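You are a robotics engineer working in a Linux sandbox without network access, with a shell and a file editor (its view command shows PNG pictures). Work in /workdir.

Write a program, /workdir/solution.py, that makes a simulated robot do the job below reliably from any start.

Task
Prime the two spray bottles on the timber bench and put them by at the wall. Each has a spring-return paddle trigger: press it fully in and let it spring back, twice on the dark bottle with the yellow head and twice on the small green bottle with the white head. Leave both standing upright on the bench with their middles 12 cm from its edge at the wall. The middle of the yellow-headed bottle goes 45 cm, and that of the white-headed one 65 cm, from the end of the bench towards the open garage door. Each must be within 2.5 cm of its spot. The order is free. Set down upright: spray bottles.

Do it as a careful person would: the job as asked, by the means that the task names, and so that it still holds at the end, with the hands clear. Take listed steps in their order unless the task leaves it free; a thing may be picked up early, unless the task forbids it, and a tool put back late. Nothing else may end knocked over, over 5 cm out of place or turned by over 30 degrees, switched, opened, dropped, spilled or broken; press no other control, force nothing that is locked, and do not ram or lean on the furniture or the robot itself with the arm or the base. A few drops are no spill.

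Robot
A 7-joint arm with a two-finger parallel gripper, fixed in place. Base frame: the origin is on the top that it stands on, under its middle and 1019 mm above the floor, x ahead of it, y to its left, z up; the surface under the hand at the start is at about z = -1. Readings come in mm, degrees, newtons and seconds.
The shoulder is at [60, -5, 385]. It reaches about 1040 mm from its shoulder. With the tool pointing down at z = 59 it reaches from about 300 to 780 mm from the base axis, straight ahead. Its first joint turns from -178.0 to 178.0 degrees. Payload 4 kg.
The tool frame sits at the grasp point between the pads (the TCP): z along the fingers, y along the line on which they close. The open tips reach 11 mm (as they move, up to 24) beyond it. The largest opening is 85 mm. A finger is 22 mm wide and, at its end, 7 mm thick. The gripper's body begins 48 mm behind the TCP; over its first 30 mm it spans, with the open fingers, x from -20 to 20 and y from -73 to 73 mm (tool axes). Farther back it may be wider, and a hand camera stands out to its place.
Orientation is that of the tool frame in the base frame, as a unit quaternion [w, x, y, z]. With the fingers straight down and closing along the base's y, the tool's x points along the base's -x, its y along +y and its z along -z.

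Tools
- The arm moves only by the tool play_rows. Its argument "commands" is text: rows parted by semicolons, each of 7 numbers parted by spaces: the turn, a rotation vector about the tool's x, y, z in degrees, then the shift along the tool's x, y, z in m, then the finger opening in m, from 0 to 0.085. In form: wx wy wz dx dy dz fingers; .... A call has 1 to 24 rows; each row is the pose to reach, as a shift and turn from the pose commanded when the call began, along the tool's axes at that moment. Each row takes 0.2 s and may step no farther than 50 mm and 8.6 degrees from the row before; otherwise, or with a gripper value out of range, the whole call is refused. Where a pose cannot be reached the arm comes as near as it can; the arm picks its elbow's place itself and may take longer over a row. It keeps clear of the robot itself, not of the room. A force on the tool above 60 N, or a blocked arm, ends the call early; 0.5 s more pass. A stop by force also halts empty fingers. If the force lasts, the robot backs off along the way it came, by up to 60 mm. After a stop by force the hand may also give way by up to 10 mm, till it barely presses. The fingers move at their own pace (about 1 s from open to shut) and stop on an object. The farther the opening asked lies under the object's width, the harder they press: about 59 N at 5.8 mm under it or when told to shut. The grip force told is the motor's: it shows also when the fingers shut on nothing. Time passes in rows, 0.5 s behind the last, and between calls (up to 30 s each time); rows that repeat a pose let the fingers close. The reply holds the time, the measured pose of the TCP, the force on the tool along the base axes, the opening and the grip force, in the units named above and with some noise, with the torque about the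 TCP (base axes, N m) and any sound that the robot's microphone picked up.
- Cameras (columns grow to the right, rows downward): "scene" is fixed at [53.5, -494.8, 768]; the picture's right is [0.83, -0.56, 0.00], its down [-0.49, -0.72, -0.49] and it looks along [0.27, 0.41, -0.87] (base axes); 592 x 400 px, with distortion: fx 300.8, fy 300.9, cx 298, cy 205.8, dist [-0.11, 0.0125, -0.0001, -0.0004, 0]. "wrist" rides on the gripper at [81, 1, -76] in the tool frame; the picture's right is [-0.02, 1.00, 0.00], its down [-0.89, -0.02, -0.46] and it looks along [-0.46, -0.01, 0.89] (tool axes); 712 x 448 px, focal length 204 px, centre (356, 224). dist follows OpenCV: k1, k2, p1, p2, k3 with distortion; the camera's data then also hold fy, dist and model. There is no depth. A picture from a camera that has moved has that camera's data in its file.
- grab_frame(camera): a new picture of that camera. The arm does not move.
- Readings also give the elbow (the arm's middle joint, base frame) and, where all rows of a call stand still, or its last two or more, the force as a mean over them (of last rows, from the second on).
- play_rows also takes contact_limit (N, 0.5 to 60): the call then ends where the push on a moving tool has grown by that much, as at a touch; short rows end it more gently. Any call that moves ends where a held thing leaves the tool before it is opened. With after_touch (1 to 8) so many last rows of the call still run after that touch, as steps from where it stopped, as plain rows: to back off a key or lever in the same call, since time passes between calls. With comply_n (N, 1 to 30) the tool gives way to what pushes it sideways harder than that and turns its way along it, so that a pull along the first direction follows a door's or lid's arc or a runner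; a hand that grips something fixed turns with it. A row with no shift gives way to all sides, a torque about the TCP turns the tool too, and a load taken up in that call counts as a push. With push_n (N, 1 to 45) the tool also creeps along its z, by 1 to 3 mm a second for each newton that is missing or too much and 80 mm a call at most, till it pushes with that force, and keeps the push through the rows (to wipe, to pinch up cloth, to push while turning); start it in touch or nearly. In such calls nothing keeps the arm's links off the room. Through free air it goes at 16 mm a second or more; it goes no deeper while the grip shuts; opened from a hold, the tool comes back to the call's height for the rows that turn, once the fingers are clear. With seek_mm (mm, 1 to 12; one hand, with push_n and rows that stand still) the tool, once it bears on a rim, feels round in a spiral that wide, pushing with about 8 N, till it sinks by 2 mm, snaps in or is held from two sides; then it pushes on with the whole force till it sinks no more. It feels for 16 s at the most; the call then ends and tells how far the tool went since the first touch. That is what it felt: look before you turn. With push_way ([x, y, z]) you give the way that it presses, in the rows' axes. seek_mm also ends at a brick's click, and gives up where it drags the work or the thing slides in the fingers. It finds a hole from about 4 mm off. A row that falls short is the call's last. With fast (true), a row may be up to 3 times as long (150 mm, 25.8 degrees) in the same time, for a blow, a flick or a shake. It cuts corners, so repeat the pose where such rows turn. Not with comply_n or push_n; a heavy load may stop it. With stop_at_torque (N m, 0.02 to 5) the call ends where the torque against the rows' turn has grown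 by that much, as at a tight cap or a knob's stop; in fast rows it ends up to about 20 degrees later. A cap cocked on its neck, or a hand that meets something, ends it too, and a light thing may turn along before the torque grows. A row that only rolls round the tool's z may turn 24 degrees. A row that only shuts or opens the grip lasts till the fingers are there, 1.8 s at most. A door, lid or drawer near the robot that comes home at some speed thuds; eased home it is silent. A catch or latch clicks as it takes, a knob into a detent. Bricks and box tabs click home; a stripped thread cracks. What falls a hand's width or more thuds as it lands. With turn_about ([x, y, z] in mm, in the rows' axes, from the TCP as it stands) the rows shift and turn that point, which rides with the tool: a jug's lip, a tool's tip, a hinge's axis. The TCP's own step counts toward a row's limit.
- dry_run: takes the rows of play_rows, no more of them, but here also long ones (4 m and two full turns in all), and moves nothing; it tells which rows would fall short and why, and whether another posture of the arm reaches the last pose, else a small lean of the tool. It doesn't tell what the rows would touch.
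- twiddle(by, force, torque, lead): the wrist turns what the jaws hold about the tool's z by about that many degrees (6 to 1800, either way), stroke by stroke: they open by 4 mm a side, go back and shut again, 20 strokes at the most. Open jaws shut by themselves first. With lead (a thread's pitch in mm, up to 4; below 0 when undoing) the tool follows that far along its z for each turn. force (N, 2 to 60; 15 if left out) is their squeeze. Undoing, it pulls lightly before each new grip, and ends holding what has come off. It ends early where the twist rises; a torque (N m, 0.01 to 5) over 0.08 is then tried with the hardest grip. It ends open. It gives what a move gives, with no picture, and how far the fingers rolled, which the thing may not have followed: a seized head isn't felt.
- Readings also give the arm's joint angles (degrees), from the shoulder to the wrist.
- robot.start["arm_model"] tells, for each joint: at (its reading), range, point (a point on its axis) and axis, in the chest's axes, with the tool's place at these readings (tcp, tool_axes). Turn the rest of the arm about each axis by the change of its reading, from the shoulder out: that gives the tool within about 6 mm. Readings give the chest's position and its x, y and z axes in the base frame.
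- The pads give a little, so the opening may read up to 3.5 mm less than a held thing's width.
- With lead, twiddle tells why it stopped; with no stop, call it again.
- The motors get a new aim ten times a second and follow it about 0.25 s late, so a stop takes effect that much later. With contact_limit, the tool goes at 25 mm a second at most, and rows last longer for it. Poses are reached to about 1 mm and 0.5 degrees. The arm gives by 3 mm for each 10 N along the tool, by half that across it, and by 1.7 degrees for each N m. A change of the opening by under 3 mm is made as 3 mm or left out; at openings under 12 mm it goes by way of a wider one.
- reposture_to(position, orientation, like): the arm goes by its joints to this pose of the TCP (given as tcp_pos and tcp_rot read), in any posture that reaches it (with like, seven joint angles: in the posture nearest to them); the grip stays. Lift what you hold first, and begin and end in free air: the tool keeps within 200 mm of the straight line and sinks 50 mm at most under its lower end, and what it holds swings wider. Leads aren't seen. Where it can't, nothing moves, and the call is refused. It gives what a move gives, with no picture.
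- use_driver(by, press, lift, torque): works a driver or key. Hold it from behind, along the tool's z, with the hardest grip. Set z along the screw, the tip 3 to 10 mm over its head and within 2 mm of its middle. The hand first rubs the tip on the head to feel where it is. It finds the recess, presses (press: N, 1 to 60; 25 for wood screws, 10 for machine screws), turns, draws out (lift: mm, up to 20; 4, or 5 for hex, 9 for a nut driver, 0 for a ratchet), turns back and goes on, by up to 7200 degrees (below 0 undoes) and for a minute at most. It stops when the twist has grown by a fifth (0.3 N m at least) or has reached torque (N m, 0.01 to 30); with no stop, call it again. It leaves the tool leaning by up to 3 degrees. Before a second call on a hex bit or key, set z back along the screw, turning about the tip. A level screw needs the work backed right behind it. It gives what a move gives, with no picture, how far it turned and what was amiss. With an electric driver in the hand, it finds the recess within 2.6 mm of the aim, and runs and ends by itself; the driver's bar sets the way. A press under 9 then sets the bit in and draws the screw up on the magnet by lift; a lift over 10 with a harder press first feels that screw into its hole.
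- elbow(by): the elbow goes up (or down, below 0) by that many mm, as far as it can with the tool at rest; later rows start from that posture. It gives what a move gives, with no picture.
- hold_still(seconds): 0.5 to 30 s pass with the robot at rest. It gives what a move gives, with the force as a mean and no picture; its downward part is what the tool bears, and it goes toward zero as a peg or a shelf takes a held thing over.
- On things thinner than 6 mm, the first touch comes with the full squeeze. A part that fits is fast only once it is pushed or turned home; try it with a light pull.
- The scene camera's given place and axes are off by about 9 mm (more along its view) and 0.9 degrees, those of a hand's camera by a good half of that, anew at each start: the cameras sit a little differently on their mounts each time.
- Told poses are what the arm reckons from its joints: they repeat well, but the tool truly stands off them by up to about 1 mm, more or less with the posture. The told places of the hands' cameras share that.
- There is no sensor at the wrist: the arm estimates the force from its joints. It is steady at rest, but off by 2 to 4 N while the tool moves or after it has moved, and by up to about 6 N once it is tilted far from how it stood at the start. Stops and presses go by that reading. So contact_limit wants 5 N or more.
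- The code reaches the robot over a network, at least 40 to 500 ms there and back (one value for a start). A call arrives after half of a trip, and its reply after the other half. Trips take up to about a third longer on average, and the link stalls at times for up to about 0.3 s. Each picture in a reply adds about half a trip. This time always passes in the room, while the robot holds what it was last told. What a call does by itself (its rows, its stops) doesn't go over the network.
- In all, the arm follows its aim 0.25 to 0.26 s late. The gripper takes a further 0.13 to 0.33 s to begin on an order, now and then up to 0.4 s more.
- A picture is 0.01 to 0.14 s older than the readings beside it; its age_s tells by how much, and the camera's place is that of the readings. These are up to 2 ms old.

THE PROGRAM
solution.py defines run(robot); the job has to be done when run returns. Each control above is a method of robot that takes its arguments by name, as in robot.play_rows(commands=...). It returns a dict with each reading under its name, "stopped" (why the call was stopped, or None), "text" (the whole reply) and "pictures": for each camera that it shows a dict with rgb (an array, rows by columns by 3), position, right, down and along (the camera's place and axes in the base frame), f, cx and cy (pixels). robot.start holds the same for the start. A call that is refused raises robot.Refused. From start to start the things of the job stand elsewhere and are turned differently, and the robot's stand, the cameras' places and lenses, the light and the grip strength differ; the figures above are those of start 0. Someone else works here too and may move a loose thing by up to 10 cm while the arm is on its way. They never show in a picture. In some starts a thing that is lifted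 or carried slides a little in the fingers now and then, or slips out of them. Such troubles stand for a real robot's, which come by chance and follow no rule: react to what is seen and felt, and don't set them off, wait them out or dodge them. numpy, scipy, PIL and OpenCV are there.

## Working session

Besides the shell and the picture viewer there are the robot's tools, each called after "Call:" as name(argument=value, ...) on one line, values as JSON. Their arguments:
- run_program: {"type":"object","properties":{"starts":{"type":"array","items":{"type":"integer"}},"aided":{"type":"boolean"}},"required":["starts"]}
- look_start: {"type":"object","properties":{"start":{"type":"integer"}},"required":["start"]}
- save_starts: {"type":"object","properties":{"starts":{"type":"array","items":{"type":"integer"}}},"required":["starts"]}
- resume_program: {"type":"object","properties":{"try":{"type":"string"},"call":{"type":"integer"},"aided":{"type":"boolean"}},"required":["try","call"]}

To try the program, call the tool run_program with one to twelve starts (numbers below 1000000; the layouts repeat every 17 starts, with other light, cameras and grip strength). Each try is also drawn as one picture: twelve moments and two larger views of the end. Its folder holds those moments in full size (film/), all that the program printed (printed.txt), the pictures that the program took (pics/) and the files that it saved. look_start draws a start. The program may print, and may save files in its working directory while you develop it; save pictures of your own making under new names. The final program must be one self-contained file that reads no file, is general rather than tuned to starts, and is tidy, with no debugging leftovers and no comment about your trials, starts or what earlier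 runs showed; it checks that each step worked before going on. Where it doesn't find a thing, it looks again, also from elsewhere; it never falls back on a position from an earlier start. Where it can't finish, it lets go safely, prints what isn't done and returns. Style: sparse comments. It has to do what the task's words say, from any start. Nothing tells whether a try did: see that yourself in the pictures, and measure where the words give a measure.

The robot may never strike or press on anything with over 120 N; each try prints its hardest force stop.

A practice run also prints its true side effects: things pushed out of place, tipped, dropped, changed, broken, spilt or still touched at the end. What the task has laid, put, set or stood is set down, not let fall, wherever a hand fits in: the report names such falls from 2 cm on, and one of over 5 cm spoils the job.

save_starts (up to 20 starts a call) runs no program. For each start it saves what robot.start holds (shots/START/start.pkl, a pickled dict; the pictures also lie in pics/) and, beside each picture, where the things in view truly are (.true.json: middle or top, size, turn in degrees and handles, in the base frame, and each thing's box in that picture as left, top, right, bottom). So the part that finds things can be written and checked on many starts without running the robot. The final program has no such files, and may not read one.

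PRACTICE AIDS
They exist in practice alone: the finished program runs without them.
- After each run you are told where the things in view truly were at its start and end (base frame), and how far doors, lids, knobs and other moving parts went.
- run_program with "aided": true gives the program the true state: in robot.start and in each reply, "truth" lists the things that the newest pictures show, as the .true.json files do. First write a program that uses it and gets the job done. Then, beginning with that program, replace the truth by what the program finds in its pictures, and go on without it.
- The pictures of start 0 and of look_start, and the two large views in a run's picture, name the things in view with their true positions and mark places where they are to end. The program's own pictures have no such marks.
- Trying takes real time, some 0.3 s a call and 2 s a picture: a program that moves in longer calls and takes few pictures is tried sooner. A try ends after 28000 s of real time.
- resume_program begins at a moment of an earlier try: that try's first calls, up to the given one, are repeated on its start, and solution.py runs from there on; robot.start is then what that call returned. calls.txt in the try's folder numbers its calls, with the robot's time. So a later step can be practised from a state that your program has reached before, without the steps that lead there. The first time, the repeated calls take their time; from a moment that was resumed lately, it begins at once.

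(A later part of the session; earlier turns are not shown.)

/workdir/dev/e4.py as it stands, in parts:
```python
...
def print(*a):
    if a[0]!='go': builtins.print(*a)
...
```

```bash
cd /workdir && cat src/c_bottle.py dev/shapes.py src/d_bench.py
```

```text
# ---------------------------------------------------------------- bottles

def ramp(value, low, high):
    return np.clip((value - low) / (high - low), 0, 1)


def likeness(rgb):
    """How much each pixel looks like each colour of the bottles, from 0 to 1."""
    hue, sat, val = np.moveaxis(cv2.cvtColor(rgb / np.float32(255), cv2.COLOR_RGB2HSV), -1, 0)
    vivid = ramp(sat, 0.45, 0.62) * ramp(val, 0.1, 0.2)
    return {"yellow": vivid * ramp(hue, 32, 39) * ramp(hue, 72, 62),
            "orange": vivid * ramp(hue, 15, 22) * ramp(hue, 47, 40),
            "green": ramp(sat, 0.2, 0.35) * ramp(hue, 70, 90) * ramp(hue, 175, 160) * ramp(val, 0.05, 0.12),
            "white": ramp(sat, 0.26, 0.14) * ramp(val, 0.3, 0.55),
            "dark": ramp(val, 0.42, 0.28) * ramp(sat * val, 0.14, 0.07)}


def slab(profile, half_width, bevel=0.0):
    """Corners of a side profile (x, z) drawn out across the bottle."""
    outer = np.array(profile, float)
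    middle, half = (outer.max(0) + outer.min(0)) / 2, np.ptp(outer, axis=0) / 2
    inner = middle + (outer - middle) * (1 - bevel / half)
    return np.array([(x, side * y, z) for side in (1, -1)
                     for ring, y in ((outer, half_width - bevel), (inner, half_width)) for x, z in ring])


def lathe(*rings):
    """Corners of a stack of ellipses (half length, half width, z)."""
    angles = np.linspace(0, 2 * np.pi, 24, endpoint=False)
    return np.array([(a * np.cos(t), b * np.sin(t), z) for a, b, z in rings for t in angles])


@dataclass(frozen=True, eq=False)
class Kind:
    """A bottle's shape at nominal size: origin under the neck, nozzle towards -x."""
    name: str
    from_end: float     # its spot's distance from the bench's door end
    parts: dict         # name: (colour, corners of a convex piece)
    marks: tuple        # (colour, x, z) of inner points, for the coarse search
    height: float
    head_width: float
    pivot: tuple        # of the trigger
    swing: float        # the trigger's full turn
    press_height: float
    press_span: tuple   # x of the trigger's front and of the collar's back there
    pressed_width: float
    duck: float         # how far below press_height the fingers pass under the head


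#SHAPES
KINDS = (WHITE, YELLOW)


@dataclass(frozen=True, eq=False)
class Bottle:
    """State: foot x, y, z, yaw, lean about own x and y, scale across, scale up, trigger angle."""
    kind: Kind
    state: np.ndarray

    @property
    def foot(self):
        return self.state[:3]

    @property
    def yaw(self):
        return self.state[3]

    @property
    def lean(self):
        return np.hypot(*self.state[4:6])

    @property
    def scale(self):
        return self.state[[6, 6, 7]]

    @property
    def trigger(self):
        return self.state[8]

    @property
    def axes(self):
        return turn(UP * self.yaw) @ turn([*self.state[4:6], 0])

    @property
    def middle(self):
        return self.place([MIDDLE_X, 0, self.kind.height / 2])

    @property
    def head(self):
        return self.place([0, 0, self.kind.height - 17])

    def place(self, points):
        return self.foot + (points * self.scale) @ self.axes.T

    def standing(self, foot, yaw):
        return replace(self, state=np.r_[foot, yaw, 0, 0, self.state[6:8], 0])

    def pieces(self):
        swing, pivot, to_base = turn([0, -self.trigger, 0]), self.kind.pivot, self.axes * self.scale
        return [self.foot + ((corners - pivot) @ swing.T + pivot if name.startswith("trigger") else corners) @ to_base.T
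                for name, (_, corners) in self.kind.parts.items()]


def hull_mask(view, corners):
    mask = np.zeros(view.clear.shape, np.uint8)
    if view.depth(corners).min() > 5:
        pixels = np.clip(view.project(corners), -9000, 9000) * 16
        cv2.fillConvexPoly(mask, cv2.convexHull(pixels.astype(np.int32)), 1, shift=4)
    return mask


def outline(view, bottle, clear):
    """Visible outline samples: two corner numbers, the share between them, the normal, the piece."""
    pieces = bottle.pieces()
    masks = [hull_mask(view, corners) for corners in pieces]
    away = [np.linalg.norm(corners.mean(0) - view.origin) for corners in pieces]
    firsts = np.cumsum([0] + [len(corners) for corners in pieces])
    rows = [np.zeros((0, 6))]
    for k, (corners, (colour, _)) in enumerate(zip(pieces, bottle.kind.parts.values())):
        if colour is None or masks[k].sum() < 6:
            continue
        pixels = view.project(corners)
        ring = cv2.convexHull(pixels.astype(np.float32), returnPoints=False).ravel()
        sides = pixels[np.roll(ring, -1)] - pixels[ring]
        lengths = np.linalg.norm(sides, axis=1) + 1e-9
        ends = np.cumsum(lengths)
        spacing = max(2.0, view.focal[0] / away[k] * (6 if k < 2 else 2))
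        run = np.arange(1, ends[-1], spacing)
        side = np.searchsorted(ends, run)
        share = 1 - (ends[side] - run) / lengths[side]
        normal = sides[side][:, ::-1] * [1, -1] / lengths[side, None]
        outside = pixels[ring[side]] + sides[side] * share[:, None] + 1.5 * normal
        free = clear.copy()
        for j, mask in enumerate(masks):
            if j != k and (away[j] < away[k] + 60 or k < 2):
                free[mask > 0] = 0
        seen = sample(free, outside[None])[0] > 0.9
        rows.append(np.column_stack([ring[side] + firsts[k], np.roll(ring, -1)[side] + firsts[k],
                                     share, normal, np.full(len(run), k)])[seen])
    return np.vstack(rows)


def outline_points(corners, samples):
    first, second, share = samples[:, 0].astype(int), samples[:, 1].astype(int), samples[:, 2:3]
    return corners[first] * (1 - share) + corners[second] * share


def edge_offsets(view, bottle, samples, reach):
    """For each outline sample, the pixels along its normal to the real edge; NaN where none shows."""
    points = outline_points(np.vstack(bottle.pieces()), samples)
    span = np.clip(reach * view.focal[0] / view.depth(points).mean(), 2.5, 30)
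    steps = np.arange(-np.ceil(span) - 2, np.ceil(span) + 2.1, 0.5)
    strips = sample(view.smooth, view.project(points)[:, None] + samples[:, None, 3:5] * steps[:, None])
    colours = np.array([colour for colour, _ in bottle.kind.parts.values()])[samples[:, 5].astype(int)]
    like = sum(value * (colours == colour)[:, None] for colour, value in likeness(strips).items())
    slope = np.linalg.norm(strips[:, 5:-3] - strips[:, 3:-5], axis=2)
    peak = slope >= ndimage.maximum_filter1d(slope, 3, axis=1, mode="constant", cval=999)
    merit = peak * np.sqrt(slope) * like[:, :-8] * (1 - 0.7 * like[:, 8:])
    best = np.argmax(merit * np.exp(-0.7 * (steps[4:-4] / span) ** 2), axis=1).clip(1, slope.shape[1] - 2)
    each = np.arange(len(best))
    before, at, after = (slope[each, best + d] for d in (-1, 0, 1))
    offsets = steps[4:-4][best] + 0.25 * (after - before) / np.maximum(2 * at - before - after, 1e-6)
    return np.where(merit[each, best] > 0.8, offsets, np.nan)


def fit(views, guess, slack, others=(), reaches=(12, 7, 4, 2.5, 2)):
    """Fit a bottle's outline to the views, within about slack of the guess.

    Also returns each view's share of the outline that lies on a real edge (NaN where it is out of sight).
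    """
    slack, bottle = np.array(slack, float), guess
    free = slack > 0
    clear = [view.clear.copy() for view in views]
    for (view, mask), other in itertools.product(zip(views, clear), others):
        for corners in other.pieces():
            if np.linalg.norm(corners.mean(0) - view.origin) < np.linalg.norm(guess.head - view.origin):
                mask[hull_mask(view, corners) > 0] = 0

    def varied(change):
        state = guess.state.copy()
        state[free] += change * slack[free]
        return replace(guess, state=state)

    def misses(change, targets, soft):
        corners = np.vstack(varied(change).pieces())
        pixels = np.concatenate([np.sum((view.project(outline_points(corners, samples)) - edge) * samples[:, 3:5], 1)
                                 for view, samples, edge in targets])
        return np.r_[0.5 * soft * np.sign(pixels) * np.sqrt(np.log1p((pixels / soft) ** 2)), change]

    change, support = np.zeros(free.sum()), np.full(len(views), np.nan)
    for reach in reaches:
        targets, corners = [], np.vstack(bottle.pieces())
        for k, view in enumerate(views):
            samples = outline(view, bottle, clear[k])
            support[k] = np.nan
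            if np.sum(samples[:, 5] > 2) >= 20:
                offsets = edge_offsets(view, bottle, samples, reach)
                points, good = outline_points(corners, samples), np.isfinite(offsets)
                edge = view.project(points) + samples[:, 3:5] * offsets[:, None]
                targets.append((view, samples[good], edge[good]))
                support[k] = np.mean(abs(offsets) < 0.8 + 1.2 * view.focal[0] / view.depth(points))
        if not targets:
            break
        change = least_squares(misses, change, args=(targets, max(0.6, reach / 4)), max_nfev=12).x
        bottle = varied(change)
    return bottle, support


def candidates(views, kind, height, scales, count=3):
    """Upright poses at which the views show the bottle's colours best."""
    cell = 5
    grid = np.stack(np.meshgrid(np.arange(100, 1150, cell), np.arange(-380, 460, cell), [0], indexing="ij"), -1)[:, :, 0]
    maps = [likeness(view.smooth) for view in views]
    best, poses = np.zeros(grid.shape[:2]), np.zeros((*grid.shape[:2], 2))
    for scale in scales:
        layers = {}
        for colour, z in {(colour, z) for colour, _, z in kind.marks}:
            total, seen = 0, 0.3
            for view, like in zip(views, maps):
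                pixels = view.project(grid + UP * (height + z * scale))
                total, seen = total + sample(like[colour] * view.clear, pixels), seen + sample(view.clear, pixels)
            layers[colour, z] = cv2.GaussianBlur(total / seen, (0, 0), 0.8)
        for yaw in range(-180, 180, 12):
            votes = {}
            for colour, x, z in kind.marks:
                layer = layers[colour, z]
                at, left, right = (np.roll(layer, -np.rint((level(yaw) * x + level(yaw + 90) * y)[:2] / cell).astype(int), (0, 1))
                                   for y in (0, 26, -26))
                narrow = z > kind.height - 30
                votes.setdefault(colour, []).append(at - narrow * 0.7 * np.minimum(left, right))
            means = [np.mean(vote, axis=0).clip(0) for vote in votes.values()]
            score = means[0] * np.prod([0.15 + mean for mean in means[1:]], axis=0)
            poses[score > best] = yaw, scale
            best = np.maximum(best, score)
    for _ in range(count):
        i, j = np.unravel_index(np.argmax(best), best.shape)
        yield Bottle(kind, np.array([*grid[i, j, :2], height, poses[i, j, 0], 0, 0, 1, poses[i, j, 1], 0]))
        best[np.linalg.norm(grid - grid[i, j], axis=2) < 18] = 0


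MIDDLE_X = -7
WHITE = Kind(
    name="white-headed bottle", from_end=650, height=241, head_width=24,
    parts={"body": (None, lathe((41, 26, 0), (41, 26, 85))),
           "shoulder": ("green", lathe((41, 26, 85), (27, 20, 125), (12.5, 13, 150))),
           "neck": ("green", lathe((13, 13, 148), (13, 13, 175))),
           "collar": ("orange", lathe((16, 16, 175), (16, 16, 194))),
           "stem": ("orange", lathe((10.5, 10.5, 194), (10.5, 10.5, 208))),
           "head": ("white", slab([(-42, 241), (24, 236.5), (31, 229.5), (38, 204.5), (-9, 205), (-43, 219)], 12, 2)),
           "tail": ("white", slab([(12.5, 208), (35, 216.5), (39, 199), (35, 193)], 12, 2)),
           "nozzle": ("orange", slab([(-57, 221), (-57, 237.5), (-43, 237.5), (-43, 221)], 7.5, 1)),
           "trigger": ("orange", slab([(-39.5, 217), (-30.5, 215), (-39, 191), (-46, 187)], 7, 1)),
           "trigger tip": ("orange", slab([(-39, 191), (-46, 187), (-38, 166.5), (-43.5, 167)], 7, 1))},
    marks=(("white", -36, 232), ("white", -15, 228), ("white", 6, 226), ("white", 26, 226), ("orange", -51, 230),
           ("orange", 0, 184), ("green", 0, 135), ("green", -24, 95), ("green", 24, 95)),
    pivot=(-35.5, 0, 218), swing=20, press_height=177.5, press_span=(-46, 16), pressed_width=53.3, duck=10)
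YELLOW = Kind(
    name="yellow-headed bottle", from_end=450, height=270, head_width=27,
    parts={"body": (None, lathe((43.5, 27, 0), (43.5, 27, 123))),
           "shoulder": ("dark", lathe((43.5, 27, 123), (14.5, 14.5, 184.5))),
           "neck": ("dark", lathe((14.5, 14.5, 184.5), (14.5, 14.5, 207))),
           "collar": ("yellow", lathe((15.5, 15.5, 207), (15.5, 15.5, 231))),
           "head": ("yellow", slab([(-59.5, 262), (19, 269.5), (36.5, 241.5), (13, 229.5), (-59.5, 247)], 12.5, 1.5)),
           "trigger": ("yellow", slab([(-37, 242), (-32.5, 240.5), (-48.5, 191), (-52.5, 192.5)], 5.5, 1))},
    marks=(("yellow", -52, 257), ("yellow", -34, 257), ("yellow", -16, 257), ("yellow", 4, 257), ("yellow", 24, 250),
           ("dark", 0, 185), ("dark", -20, 145), ("dark", 20, 145)),
    pivot=(-34.5, 0, 243), swing=24, press_height=198, press_span=(-52.5, 15.5), pressed_width=48.5, duck=0)
# ---------------------------------------------------------------- bench

FROM_WALL = 120
CELL = 5


@dataclass(frozen=True)
class Bench:
    """The top, by its corner at the wall and the door end and the heading of its planks."""
    corner: np.ndarray
    yaw: float

    @property
    def to_wall(self):
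        return level(self.yaw + 90)

    def point(self, from_end, from_wall):
        return self.corner - np.multiply.outer(from_end, level(self.yaw)) - np.multiply.outer(from_wall, self.to_wall)

    def from_end(self, points):
        return (self.corner - points) @ level(self.yaw)

    def from_wall(self, points):
        return (self.corner - points) @ self.to_wall

    def spot(self, kind):
        return self.point(kind.from_end, FROM_WALL)

    def grid(self):
        return self.point(*np.meshgrid(np.arange(0, 1000, CELL), np.arange(0, 530, CELL), indexing="ij"))

    def cells(self, points):
        return np.rint(np.stack([self.from_end(points), self.from_wall(points)], -1) / CELL).astype(np.int32)


def log_colours(views, points):
    """Log RGB of a grid of points in each view, masked where the view does not show them."""
    layers = []
    for view in views:
        pixels = view.project(points)
        hidden = np.repeat(sample(view.clear, pixels)[..., None] < 0.99, 3, -1)
        layers.append(np.ma.array(np.log(sample(view.smooth, pixels) + 8), mask=hidden))
    return np.ma.stack(layers)


def measure_bench(views, height):
    """Heading from the plank joints, wall edge from where the wood's colour ends, door end from its straight edge."""
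    def patch(yaw, along, across):
        return along[:, None, None] * level(yaw) + across[:, None] * level(yaw + 90) + UP * height

    def joints(yaw):
        grey = log_colours(views, patch(yaw, np.arange(230, 850, 8), np.arange(-220, 300, 2))).mean(-1)
        dips = (grey[..., :-6] + grey[..., 6:] - 2 * grey[..., 3:-3]).clip(-1, 1)
        return np.sum(dips.mean((0, 1)) ** 2)

    yaw = max(np.arange(-14, 14.1, 1), key=joints)
    yaw = max(yaw + np.arange(-0.75, 0.8, 0.15), key=joints)

    across = np.arange(120, 480, 2)
    colours = log_colours(views, patch(yaw, np.arange(250, 850, 4), across))
    warmth = np.ma.median(np.ma.median(colours[..., 0] - colours[..., 2], 0), 0).filled(0)
    drop = -ndimage.gaussian_filter1d(ndimage.median_filter(warmth, 15), 4, order=1)
    near = np.argmax(drop[:-25]) + np.arange(-3, 9)
    grey = np.ma.median(np.ma.median(colours.mean(-1), 0), 0).filled(9)
    wall = across[near[np.argmin(grey[near])]]

    along = np.arange(820, 1300, 2)
    colours = log_colours(views, patch(yaw, along, np.arange(wall - 520, wall - 15, 4)))
    step = np.sqrt(((colours[:, 4:] - colours[:, :-4]) ** 2).sum(-1))
    edge = np.ma.median(step, 0).clip(0, 0.5).mean(1).filled(0)
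    edge -= ndimage.median_filter(edge, 17)
    if drop[:-25].max() < 0.004 or edge.max() < 0.04:
        raise Setback("the bench's edges were not seen")
    return Bench(level(yaw) * along[2 + np.argmax(edge)] + level(yaw + 90) * wall + UP * height, yaw)


def clutter(bench, sightings):
    """Bench cells taken by other things, from (view, bottles in it) pairs, and the cells that were seen."""
    views, grid = [view for view, _ in sightings], bench.grid()
    covers = [cv2.dilate(sum((hull_mask(view, corners) for bottle in bottles for corners in bottle.pieces()),
                             1 - view.clear), np.ones((7, 7), np.uint8)) for view, bottles in sightings]
    wood = np.ma.median(log_colours(views, grid).reshape(len(views), -1, 3), 1)
    taken, known = np.zeros(grid.shape[:2], bool), np.zeros(grid.shape[:2], bool)
    for height in (10, 70):
        points = grid + UP * height
        off = (log_colours(views, points) - wood[:, None, None]).filled(0)
        strange = (np.ptp(off, axis=-1) > 0.4) | (off.mean(-1) < -0.65)
        seen = []
        for view, cover in zip(views, covers):
            pixels = view.project(points)
            behind = view.on_level(pixels, bench.corner[2])
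            seen.append((sample(cover, pixels) == 0) & (sample(view.clear, pixels) > 0.99)
                        & (abs(bench.from_wall(behind) - 270) < 255) & (bench.from_end(behind) > 0))
        count = np.sum(seen, 0)
        taken |= ndimage.binary_opening((count >= 2) & (np.sum(strange & seen, 0) > 0.7 * count), np.ones((4, 4)))
        known |= count >= 2
    return taken, known


def plan_route(bench, start, goal, hazards):
    """Waypoints for a bottle's foot; a hazard is a mask of cells and the offsets that must miss it."""
    grid = bench.grid()
    room = np.minimum(bench.from_wall(grid) - 65, 520 - bench.from_wall(grid))
    for taken, offsets in hazards:
        shape = np.zeros((61, 61), np.uint8)
        cv2.fillConvexPoly(shape, cv2.convexHull(30 + bench.cells(bench.corner + offsets)[:, ::-1]), 1)
        blocked = cv2.dilate(taken.astype(np.uint8), shape) > 0
        if blocked.any():
            gap = ndimage.distance_transform_edt(~blocked) - ndimage.distance_transform_edt(blocked)
            room = np.minimum(room, gap * CELL)
    cost = 1 + (np.maximum(30 - room, 0) / 10) ** 3
    index = np.arange(cost.size).reshape(cost.shape)
    links = [(index[1:], index[:-1], 1), (index[:, 1:], index[:, :-1], 1),
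             (index[1:, 1:], index[:-1, :-1], 1.414), (index[1:, :-1], index[:-1, 1:], 1.414)]
    a, b = (np.concatenate([link[k].ravel() for link in links]) for k in (0, 1))
    weights = np.concatenate([np.full(link[0].size, link[2]) for link in links]) * (cost.flat[a] + cost.flat[b])

    def node(points):
        return np.ravel_multi_index(tuple(bench.cells(points).T), cost.shape, mode="clip")

    towards = dijkstra(coo_matrix((weights, (a, b)), (cost.size,) * 2), False, node(goal), True)[1]
    nodes = [node(start)]
    while towards[nodes[-1]] >= 0:
        nodes.append(towards[nodes[-1]])
    path = np.vstack([start, grid.reshape(-1, 3)[nodes[1:-1]], goal])
    route, i = [], 0
    while i < len(path) - 1:
        i = next(j for j in range(len(path) - 1, i, -1) if j == i + 1
                 or room.flat[node(np.linspace(path[i], path[j], 80))].min() >= min(22, room.flat[node(path[i:j + 1])].min() - 2))
        route.append(path[i])
    return route
```

```bash
cd /workdir && cat dev/base.py dev/e4.py dev/e2.py dev/load.py dev/show.py dev/p.sh dev/kin.py
```

```text
import numpy as np, pickle
from scipy.spatial.transform import Rotation as Rot

def rot_of(q):
    return Rot.from_quat([q[1], q[2], q[3], q[0]]).as_matrix()

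def tool_rot(heading, pitch, flip=False):
    h, p = np.radians([heading, pitch])
    a = np.array([np.cos(h), np.sin(h), 0]); up = np.array([0, 0, 1.])
    z = a*np.cos(p) - up*np.sin(p)
    x = -(a*np.sin(p) + up*np.cos(p))
    if flip: x = -x
    return np.column_stack([x, np.cross(z, x), z])

class Arm:
    def __init__(s, robot):
        s.r = robot; s.take(robot.start); s.grip = robot.start['opening']; s.grip=min(s.grip,85); s.shots = []
        s.T = {}
        s.take(robot.start)
    def take(s, rep):
        s.last = rep
        if 'tcp_pos' in rep:
            s.p = np.array(rep['tcp_pos'], float); s.R = rot_of(rep['tcp_rot'])
        if hasattr(s,'T') and rep.get('truth'):
            tr = rep['truth']
            for t in (tr['things'] if isinstance(tr, dict) and 'things' in tr else tr): s.T[t['name']] = t
        return rep
    def rows(s, p, R, grip, step=40, turn=7):
        d = s.R.T @ (np.array(p) - s.p); w = Rot.from_matrix(s.R.T @ R).as_rotvec(degrees=True)
        n = int(max(1, np.ceil(np.linalg.norm(d)/step), np.ceil(np.linalg.norm(w)/turn)))
        return [np.r_[w*k/n, d*k/n/1000, grip/1000] for k in range(1, n+1)]
    def play(s, rows, **kw):
        return s.take(s.r.play_rows(commands='; '.join(' '.join('%.5f' % v for v in r) for r in rows), **kw))
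    def go(s, p=None, R=None, grip=None, step=40, turn=7, **kw):
        p = s.p if p is None else p; R = s.R if R is None else R
        if grip is not None: s.grip = grip
        while True:
            rows = s.rows(p, R, s.grip, step, turn)
            rep = s.play(rows[:24], **kw)
            if rep['stopped'] or len(rows) <= 24: break
        print('go', np.round(p), 'err', np.round(s.p-p, 1), round(np.degrees(Rot.from_matrix(s.R.T@R).magnitude()),1), 'q', rep['joint angles'], 'el', rep['elbow'], 'F', rep['wrist_force'], 'op', rep['opening'], rep['finger_force'], rep['stopped'])
        return rep
    def shot(s, cam='wrist'):
        rep = s.take(s.r.grab_frame(camera=cam))
        pic = dict(rep['pictures'][cam]); pic.update(p=s.p, R=s.R, cam=cam, T=dict(s.T), opening=s.grip)
        s.shots.append(pic); return pic
    def save(s):
        pickle.dump(s.shots, open('shots.pkl', 'wb'))
def hv(deg): return np.array([np.cos(np.radians(deg)), np.sin(np.radians(deg)), 0])
UP=np.array([0,0,1.])
def ext(w): return np.sqrt(57.15**2-(w/2-5.3)**2)-43.4
import builtins
def print(*a):
    if a[0]!='go': builtins.print(*a)
def run(robot):
    A = Arm(robot)
    A.shot('scene')
    def series(tn,n):
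        out=[]
        for i in range(n):
            r=robot.dry_run(commands='0 0 0 0 0 0 0.05')
            if 'truth' not in r: r=robot.hold_still(seconds=.5)
            out+=[round(x['now']) for x in r['truth'] if x['name']==tn]
        return ' '.join(map(str,out))
    print('x',robot.dry_run(commands='0 0 0 0 0 0 0.05; 0 0 0 0 0 0.9 0.05')['text'])
    for name,tn,H,fz,tr,front,back in (('weed spray bottle','spray trigger',270,198,21,-43/103,27/103),('small spray bottle','small spray bottle trigger',241,178,11,-37/98,27/98)):
      for mode in ('mid','edge','one','one','one','ramp','ramp'):
        t = A.T[name]; h=t['yaw']; L=t['size'][0]
        c=np.array(t['centre'])*[1,1,0]+UP*(t['foot_top_z'][0]+(fz+12)/H*t['size'][2]-12)
        a=hv(h+90); e=hv(h); R=tool_rot(h+90,15)
        mid=c+e*L*(front+back)/2; z=R[:,2]
        W=L*(back-front); low=UP*(10 if H<250 else 0)
        P=lambda w: mid+e*np.clip(W-w,0,tr)/2-z*(ext(np.clip(w,W-tr,W))-ext(W))
        if A.p[2]>300:
            A.go((mid-a*110)*[1,1,0]+UP*380,tool_rot(h+90,70),85)
            A.go(mid-a*70-low,R,85)
            A.go(mid-low,R,step=10); A.shot()
        A.go(mid-low,R,W+5); A.go(mid,R,W+5)
        g=W-tr-dict(mid=-3,edge=.5).get(mode,4)
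        if mode=='ramp':
            ws=list(np.linspace(W,g,int((W-g)/3.1)+1))
            rows=[A.rows(P(wa),R,wb)[-1] for wa,wb in zip([W]+ws,ws+ws[-1:])]
        else:
            rows=[A.rows(P(w),R,g)[-1] for w in (W,max(g,W-10),g,g)]
        A.grip=g; r=A.play(rows)
        print(mode,round(W-g,1),round(W-r['opening'],1),r['finger_force'],r['stopped'],'|',series(tn,25 if mode in('mid','edge') else 4),'|',np.subtract(A.T[name]['centre'],t['centre']),A.T[name]['tilt'])
        w0=r['opening']
        if mode=='one':
            rows=[A.rows(P(w),R,W+5)[-1] for w in (w0,w0+12,W,W)]
        else:
            ws=list(np.linspace(w0+2,W+5,int((W+3-w0)/3.1)+1))
            rows=[A.rows(P(wa),R,wb)[-1] for wa,wb in zip([w0]+ws,ws+ws[-1:])]
        A.grip=W+5; r=A.play(rows); A.take(robot.hold_still(seconds=1.5))
        print('   after',np.subtract(A.T[name]['centre'],t['centre']),A.T[name]['tilt'],A.T[name]['yaw']-h,A.T[tn]['now'])
      d=np.subtract(A.T[name]['centre'],t['centre'])@e
      A.go(mid+e*d-low,R); A.go(mid+e*d-low,R,85)
      A.go(mid+e*d-a*70-low,R,step=20)
      A.go((mid-a*110)*[1,1,0]+UP*380,tool_rot(h+90,50),85); A.shot()
def hv(deg): return np.array([np.cos(np.radians(deg)), np.sin(np.radians(deg)), 0])
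UP=np.array([0,0,1.])
def S(A,tag,cam='wrist'):
    A.shot(cam)['tag']=tag
def survey(A):
    A.go(A.p*[1,1,0]+[0,0,400])
    A.go([520,0,400]); S(A,'survey')
    sg = np.sign(A.last['joint angles'][6]) if 'joint angles' in A.last else np.sign(A.r.start['joint angles'][6])
    A.go(R=tool_rot(-90*sg, 90)); S(A,'survey')
    A.go([420,100,400],tool_rot(0, 90, True)); S(A,'survey')
    A.go([540,-120,400],tool_rot(0, 65, True)); S(A,'survey')
    A.go([780,-80,400],tool_rot(0, 55, True)); S(A,'survey')
    A.go([760,130,400],tool_rot(0, 55, True)); S(A,'survey')
    A.go([660,100,400],tool_rot(90, 80)); S(A,'survey')
    A.go([440,20,400],tool_rot(90, 70)); S(A,'survey'); S(A,'scene','scene')
def run(robot):
  A = Arm(robot)
  try:
    survey(A)
    b=A.T['timber bench top']; by=b['yaw']
    for name,gx,pitch in (('small spray bottle',45,90), ('weed spray bottle',245,60)):
        goal=np.array(b['top'])+hv(by)*gx+hv(by+90)*160; goal[2]=0
        for k in range(3):
            t = A.T[name]; top = t['foot_top_z'][1]; h=t['yaw']
            c=np.array(t['centre'])*[1,1,0]+hv(h)*10
            R=tool_rot(h,pitch,True)
            if k==2 and np.linalg.norm((c-A.p)[:2])<5: break
            A.go(c+UP*(380 if k==0 else top+45),R,60); S(A,'hover'+name[0])
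        A.go(c+UP*(top-16),R,step=20); S(A,'astride'+name[0])
        A.go(grip=0); S(A,'held'+name[0])
        z=A.p[2]
        A.go(A.p+UP*18,step=6); S(A,'held'+name[0]); print(A.T[name])
        h2=by+np.clip(h-by,-15,10)
        A.go(goal+hv(h2)*6+UP*(z+18),tool_rot(h2,pitch,True),step=15,turn=3); S(A,'held'+name[0]); print(A.T[name])
        A.go(A.p*[1,1,0]+UP*(z-2),step=2,contact_limit=6)
        A.go(grip=60)
        A.go(A.p+UP*60,step=20); S(A,'hover'+name[0]); print(A.T[name], goal)
        A.go(A.p*[1,1,0]+UP*380)
    for name,tn,fz,front,back in (('weed spray bottle','spray trigger',197/270,-43/103,27/103),('small spray bottle','small spray bottle trigger',166/241,-37/98,27/98)):
        t = A.T[name]; h=t['yaw']; L=t['size'][0]
        if t['tilt']>5: continue
        c=np.array(t['centre'])*[1,1,0]+UP*(t['foot_top_z'][0]+fz*t['size'][2])
        R=tool_rot(h+90,18); a=hv(h+90); e=hv(h)
        mid=c+e*L*(front+back)/2
        A.go((mid-a*110)*[1,1,0]+UP*380,tool_rot(h+90,70),85); S(A,'side'+name[0])
        A.go(mid-a*100+UP*30,R); S(A,'side'+name[0])
        A.go(mid-a*45+UP*5,R); S(A,'side'+name[0])
        if np.linalg.norm(np.subtract(A.T[name]['centre'],t['centre']))<4:
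          A.go(mid,R,step=10); S(A,'open'+name[0])
          W=L*(back-front)
          for rep in range(2):
            A.go(mid,R,W+4)
            A.go(mid+e*(8 if fz>.7 else 5),R,W-31,step=3)
            A.go(grip=W-31)
            S(A,'press'+name[0]); print('   trig',A.T[tn]['now'],A.T[name]['centre'],A.T[name]['tilt'],A.T[name]['yaw'], round(W,1), L)
            A.go(mid,R,85,step=4); S(A,'open'+name[0]);  print('   trig',A.T[tn]['now'],A.T[name]['centre'])
        A.go(mid-a*100+UP*20,R,step=20)
        A.go((mid-a*110)*[1,1,0]+UP*380,tool_rot(h+90,50),85)
    if WALL:
        o=np.array(b['top'])*[1,1,0]+hv(by)*145+UP*400
        A.go(o+hv(by+90)*220,tool_rot(by+90,10),0)
        A.go(o+hv(by+90)*420,step=4,contact_limit=7)
        print('WALL',(A.p-o)@hv(by+90)+24, A.last['stopped'])
        A.go(o+hv(by+90)*220)
  finally:
    A.save(); print(' '*2500)
WALL=True
import glob,pickle,time,sys
SRC=''.join(open(f).read() for f in sorted(glob.glob('/workdir/src/*.py'))).replace('#SHAPES\n',open('/workdir/dev/shapes.py').read())
exec(compile(SRC,'SRC','exec'))
def mk(s,mount=np.zeros(6)):
    v=View(s,s['p'],s['R'],s['opening'],mount); v.T=s.get('T'); v.tag=s.get('tag'); return v
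NM={WHITE:('small spray bottle','small spray bottle trigger',98,8.45),YELLOW:('weed spray bottle','spray trigger',103,8.65)}
def truth(v,kind):
    n,tn,L,ax=NM[kind]; t=v.T[n]; s=t['size'][0]/L
    f=np.array(t['centre'])+level(t['yaw'])*ax*s; f[2]-=t['size'][2]/2
    return Bottle(kind,np.r_[f,t['yaw'],0,0,s,t['size'][2]/kind.height,v.T[tn]['now'] if tn in v.T else 0])
def draw(v,b,size=330):
    sm=outline(v,b,v.clear); px=v.project(outline_points(np.vstack(b.pieces()),sm))
    if len(px)<5: return np.zeros((size,size,3),np.uint8)
    off=edge_offsets(v,b,sm,2); q=px[sm[:,5]>1] if (sm[:,5]>1).sum()>5 else px
    c=(q.max(0)+q.min(0))/2; k=size/(np.ptp(q,axis=0).max()*1.5+10)
    im=cv2.warpAffine(v.rgb[:,:,::-1],np.array([[k,0,size/2-k*c[0]],[0,k,size/2-k*c[1]]]),(size,size),flags=cv2.INTER_CUBIC)
    for p,o in zip(px,off): cv2.circle(im,tuple(np.rint((p-c)*k+size/2).astype(int).tolist()),1,(255,0,0) if np.isfinite(o) else (0,0,255),-1)
    return im
def sheet(ims,nc):
    while len(ims)%nc: ims.append(ims[0]*0)
    cv2.imwrite('/workdir/dev/o.jpg',np.vstack([np.hstack(ims[k:k+nc]) for k in range(0,len(ims),nc)]),[1,92])
np.set_printoptions(suppress=True,linewidth=170,precision=2)
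import pickle,cv2,numpy as np,sys
S=pickle.load(open(sys.argv[1]+'/shots.pkl','rb'))
idx=eval(sys.argv[2]) if len(sys.argv)>2 else range(len(S))
sc=float(sys.argv[3]) if len(sys.argv)>3 else .7
nc=int(sys.argv[4]) if len(sys.argv)>4 else 4
crop=eval(sys.argv[5]) if len(sys.argv)>5 else None
ims=[]
for i in idx:
    im=cv2.resize(S[i]['rgb'][:,:,::-1],(712,448))
    if crop: im=im[crop[1]:crop[3],crop[0]:crop[2]]
    im=cv2.resize(im,None,fx=sc,fy=sc,interpolation=cv2.INTER_AREA if sc<1 else cv2.INTER_CUBIC)
    cv2.putText(im,str(i),(5,22),0,.8,(0,0,255),2); ims.append(im)
while len(ims)%nc: ims.append(ims[0]*0)
cv2.imwrite('dev/o.jpg',np.vstack([np.hstack(ims[k:k+nc]) for k in range(0,len(ims),nc)]),[1,90])
sed -E "s/ q \[[^]]*\] el \[[^]]*\]//; s/'name': '[a-z ]*', //; s/'size': \[[^]]*\], //; s/err \[[^]]*\] [0-9.]*//; s/\.0([],])/\1/g" $1/printed.txt | cut -c1-140
import sys; sys.path.insert(0,'dev')
from base import *
from scipy.optimize import least_squares
st=pickle.load(open('shots/0/start.pkl','rb')); M=st['arm_model']; C=np.array(st['chest position'])
def fk(q):
    R=np.eye(3); t=np.zeros(3); pts=[]
    for i in range(7):
        p=np.array(M['point'][i]); a=np.array(M['axis'][i]); a/=np.linalg.norm(a)
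        pts.append(R@p+t+C)
        Ri=Rot.from_rotvec(a*np.radians(q[i]-M['at'][i])).as_matrix()
        t=t+R@(p-Ri@p); R=R@Ri
    return R@np.array(M['tcp'])+t+C, R@np.array(M['tool_axes']).T, np.array(pts)
lo,hi=np.array(M['range']).T
def ik(p,R,q0):
    def res(q):
        a,b,pts=fk(q)
        return np.r_[a-p,300*Rot.from_matrix(b.T@R).as_rotvec(),0.01*q[2]]
    r=least_squares(res,np.clip(q0,lo+1,hi-1),bounds=(lo,hi))
    return r.x,np.linalg.norm(r.fun[:6])
if __name__=='__main__':
  print(fk([-25.4, 34.9, -54.8, 77.6, 28.2, 81.3, 151.6])[:2])
  for p,h in [((830,144,195),88),((792,262,195),65),((774,284,200),87),((792,148,195),94),((890,200,195),90),((236,180,165),90),((396,149,165),90),((463,-99,150),84),((400,230,165),90),((620,230,195),90)]:
    for pitch in (10,20,30,45,90):
        s=''
        for flip in (False,True):
            q,e=ik(np.array(p),tool_rot(h,pitch,flip),[0,40,0,80,0,60,90 if flip else -90])
            q2,e2=ik(np.array(p),tool_rot(h,pitch,flip),[0,40,0,80,0,60,-90 if flip else 90])
            if e2<e-.01 or (e2<e+.01 and abs(q2[2])<abs(q[2])): q,e=q2,e2
            s+=f' | {np.round(q).astype(int)} {e:.0f}'
        print(p,h,pitch,s)
```

View /workdir/start0/pics/000_scene.png

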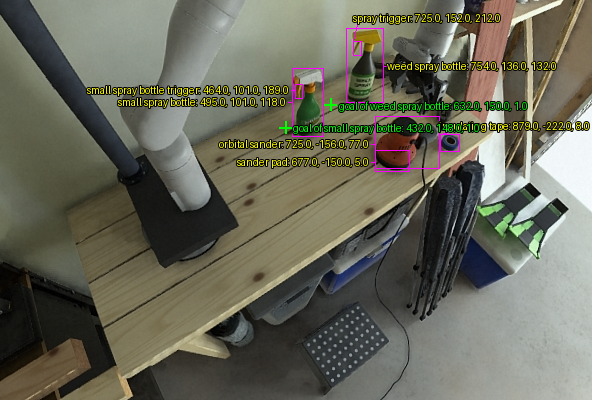

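```bash
cd /workdir && cat dev/t2.py dev/t5.py; ls runs/006_start8 runs/006_start8/film; python3 - <<'E'
import pickle
st=pickle.load(open('shots/0/start.pkl','rb'))
print({k:v for k,v in st.items() if k not in('pictures',)})
print({k:v for k,v in st['pictures']['wrist'].items() if k!='rgb'})
S=pickle.load(open('runs/006_start8/shots.pkl','rb'))
print([(i,s.get('tag')) for i,s in enumerate(S)])
E
nproc
```

```text
exec(open('dev/load.py').read())
cal=pickle.load(open('dev/cal.pkl','rb')); ims=[]
for r,(m,z) in cal.items():
    S=pickle.load(open(r+'/shots.pkl','rb')); V=[mk(s,m) for s in S if s['tag']!='scene']
    for kind in KINDS:
        t=time.time(); c=next(candidates(V[:8],kind,z,(.88,.93,.98,1.03))); T=truth(V[7],kind); t1=time.time()
        b,sup=fit(V[:8],c,[30,30,2,20,0,0,.05,.06,0]); print(r[-2:],(c.state-T.state)[[0,1,3]],(b.head-T.head),(b.state-T.state)[[3,6,7]],sup,round(t1-t,1),round(time.time()-t1,1))
        if r[-1]=='1':
            ims+=[draw(V[i],b) for i in (2,7)]
            for v in [v for v in V if v.tag[:4] in ('side','open') and v.tag[-1]==NM[kind][0][0]][1:4]:
                b2,s=fit([v],truth(v,kind),[3,3,3,1,0,0,0,0,0]); ims.append(draw(v,b2))
sheet(ims,5)
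exec(open('dev/load.py').read())
cal=pickle.load(open('dev/cal.pkl','rb')); ims=[]
for r,(m,z) in cal.items():
    S=pickle.load(open(r+'/shots.pkl','rb')); A=[mk(s,m) for s in S if s['tag']!='scene']; V=A[:8]
    b=V[7].T['timber bench top']; o=np.array(b['top']); t=time.time()
    B=measure_bench(V,z); print(r,round(B.yaw,2),b['yaw'],B.from_end(o).round(1),B.from_wall(o).round(1),round(time.time()-t,1))
    bs=[truth(V[7],k) for k in KINDS]
    tk,kn=clutter(B,[(v,bs) for v in V])
    rt=plan_route(B,bs[0].foot,B.spot(WHITE),[(tk,np.vstack(bs[0].pieces())-bs[0].foot)])
    im=np.exp(np.ma.median(log_colours(V,B.grid()),0).filled(0))[:,:,::-1].copy(); im[tk,0]=255
    cv2.polylines(im,[B.cells(np.array([bs[0].foot]+rt))[:,::-1].copy()],False,(0,255,0)); ims.append(cv2.resize(im.transpose(1,0,2)[:,::-1],None,fx=2,fy=2))
    for k in KINDS:
        ch=NM[k][0][0]; s=''
        for v in A:
            if v.tag in('press'+ch,'open'+ch):
                if v.tag[0]=='p': v.opening=48; v.clear=v.past_hand()
                T=truth(v,k); g=T.state.copy(); g[8]=k.swing-4 if v.tag[0]=='p' else 3
                f,su=fit([v],Bottle(k,g),[6,4,2,3,2,3,0,0,15],reaches=(8,5,3,2,2)); s+=f' {f.trigger:.1f}/{T.trigger:.0f} s{su[0]:.2f} l{f.lean:.0f}/{v.T[NM[k][0]]["tilt"]}|'
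        print(s); s=''
        for v in A:
            if v.tag in('held'+ch,'astride'+ch):
                if v.tag[0]=='h': v.opening=26; v.clear=v.past_hand()
                T=truth(v,k); f,su=fit([v],T,[8,3,8,3,2,8,0,0,0],reaches=(8,5,3,2,2)); s+=f' {(f.head-T.head).round(0)}{f.state[4:6].round(0)} s{su[0]:.2f}|'
        print(s)
sheet(ims,3)
runs/006_start8:
calls.txt
film
film.png
pics
printed.txt
shots.pkl
solution.py

runs/006_start8/film:
00_0s.png
01_14s.png
02_25s.png
03_34s.png
04_47s.png
05_59s.png
06_80s.png
07_91s.png
08_104s.png
09_115s.png
10_129s.png
11_137s.png
{'stopped': None, 'text': 'time: 0.0\ntcp_pos: [609.5, -169.4, 280.7]\ntcp_rot: [0.0, 0.0, 1.0, 0.0]\nwrist_force: [0.0, 0.0, 0.0]\nmoment: [0.0, 0.0, 0.0]\nopening: 85.1\nfinger_force: 0.0\njoint angles: [4.0, 46.4, 43.9, 69.7, -31.3, 75.5, -141.7]\nelbow: [366.8, 13.8, 672.0]\nchest position: [-0.0, -0.1, 384.8]\nchest axes: [[1.0, 0.0, 0.0], [0.0, 1.0, 0.0], [0.0, 0.0, 1.0]]', 'time': 0.0, 'tcp_pos': [609.5, -169.4, 280.7], 'tcp_rot': [0.0, 0.0, 1.0, 0.0], 'wrist_force': [0.0, 0.0, 0.0], 'moment': [0.0, 0.0, 0.0], 'opening': 85.1, 'finger_force': 0.0, 'joint angles': [4.0, 46.4, 43.9, 69.7, -31.3, 75.5, -141.7], 'elbow': [366.8, 13.8, 672.0], 'chest position': [-0.0, -0.1, 384.8], 'chest axes': [[1.0, 0.0, 0.0], [0.0, 1.0, 0.0], [0.0, 0.0, 1.0]], 'arm_model': {'at': [3.98, 46.39, 43.95, 69.72, -31.26, 75.47, -141.7], 'range': [[-175.0, 175.0], [-126.0, 126.0], [-175.0, 175.0], [2.0, 145.0], [-175.0, 175.0], [-117.0, 117.0], [-175.0, 175.0]], 'point': [[60.0, 0.0, -128.3], [60.4, -5.4, 0.0], [212.8, -1.2, 145.2], [367.4, 14.2, 287.1], [528.6, -106.0, 231.8], [609.2, -169.4, 205.3], [609.5, -169.4, 37.9]], 'axis': [[0.0, 0.0, 1.0], [-0.0694, 0.9976, 0.0], [-0.7223, -0.0502, -0.6898], [0.4276,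 0.7514, -0.5025], [-0.7602, 0.5997, 0.2499], [0.6194, 0.7851, 0.0001], [-0.0008, 0.0006, 1.0]], 'slides': [False, False, False, False, False, False, False], 'tcp': [609.6, -169.4, -104.2], 'tool_axes': [[-1.0, -0.0004, -0.0008], [-0.0004, 1.0, -0.0006], [0.0008, -0.0006, -1.0]]}}
{'position': array([ 528.5, -167.7,  355.1]), 'right': array([ 2.460e-02,  9.997e-01, -7.000e-04]), 'down': array([ 0.8886, -0.0215,  0.4582]), 'along': array([ 0.4581, -0.0119, -0.8888]), 'f': 203.7, 'cx': 356.0, 'cy': 224.0, 'age_s': 0.03}
[(0, 'survey'), (1, 'survey'), (2, 'survey'), (3, 'survey'), (4, 'survey'), (5, 'survey'), (6, 'survey'), (7, 'survey'), (8, 'scene'), (9, 'hovers'), (10, 'hovers'), (11, 'astrides'), (12, 'helds'), (13, 'helds'), (14, 'helds'), (15, 'hovers'), (16, 'hoverw'), (17, 'hoverw'), (18, 'astridew'), (19, 'heldw'), (20, 'heldw'), (21, 'heldw'), (22, 'hoverw'), (23, 'sidew'), (24, 'sidew'), (25, 'sidew'), (26, 'openw'), (27, 'pressw'), (28, 'openw'), (29, 'pressw'), (30, 'openw'), (31, 'sides'), (32, 'sides'), (33, 'sides'), (34, 'opens'), (35, 'presss'), (36, 'opens'), (37, 'presss'), (38, 'opens')]
2
```

```bash
cd /workdir && df -h . | tail -1; ls runs/006_start8/pics | head -6; head -12 runs/006_start8/calls.txt | cut -c1-200; python3 - <<'E'
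import cv2,glob,numpy as np
fs=sorted(glob.glob('runs/006_start8/film/*.png'))
ims=[cv2.imread(fs[i]) for i in (3,5,8,10)]
print(ims[0].shape)
cv2.imwrite('dev/o.jpg',np.vstack([np.hstack(ims[:2]),np.hstack(ims[2:])]))
E
```

```text
/dev/vda        252G  2.0G   80G   3% /
000_scene.json
000_scene.png
000_wrist.json
000_wrist.png
003_wrist.json
003_wrist.png
1 1.3 s play_rows
2 3.1 s play_rows
3 3.3 s grab_frame
4 6.8 s play_rows
5 7.1 s grab_frame
6 10.6 s play_rows
7 10.8 s grab_frame
8 13.9 s play_rows
9 14.2 s grab_frame
10 16.6 s play_rows
11 16.9 s grab_frame
12 19.8 s play_rows
(400, 640, 3)
```

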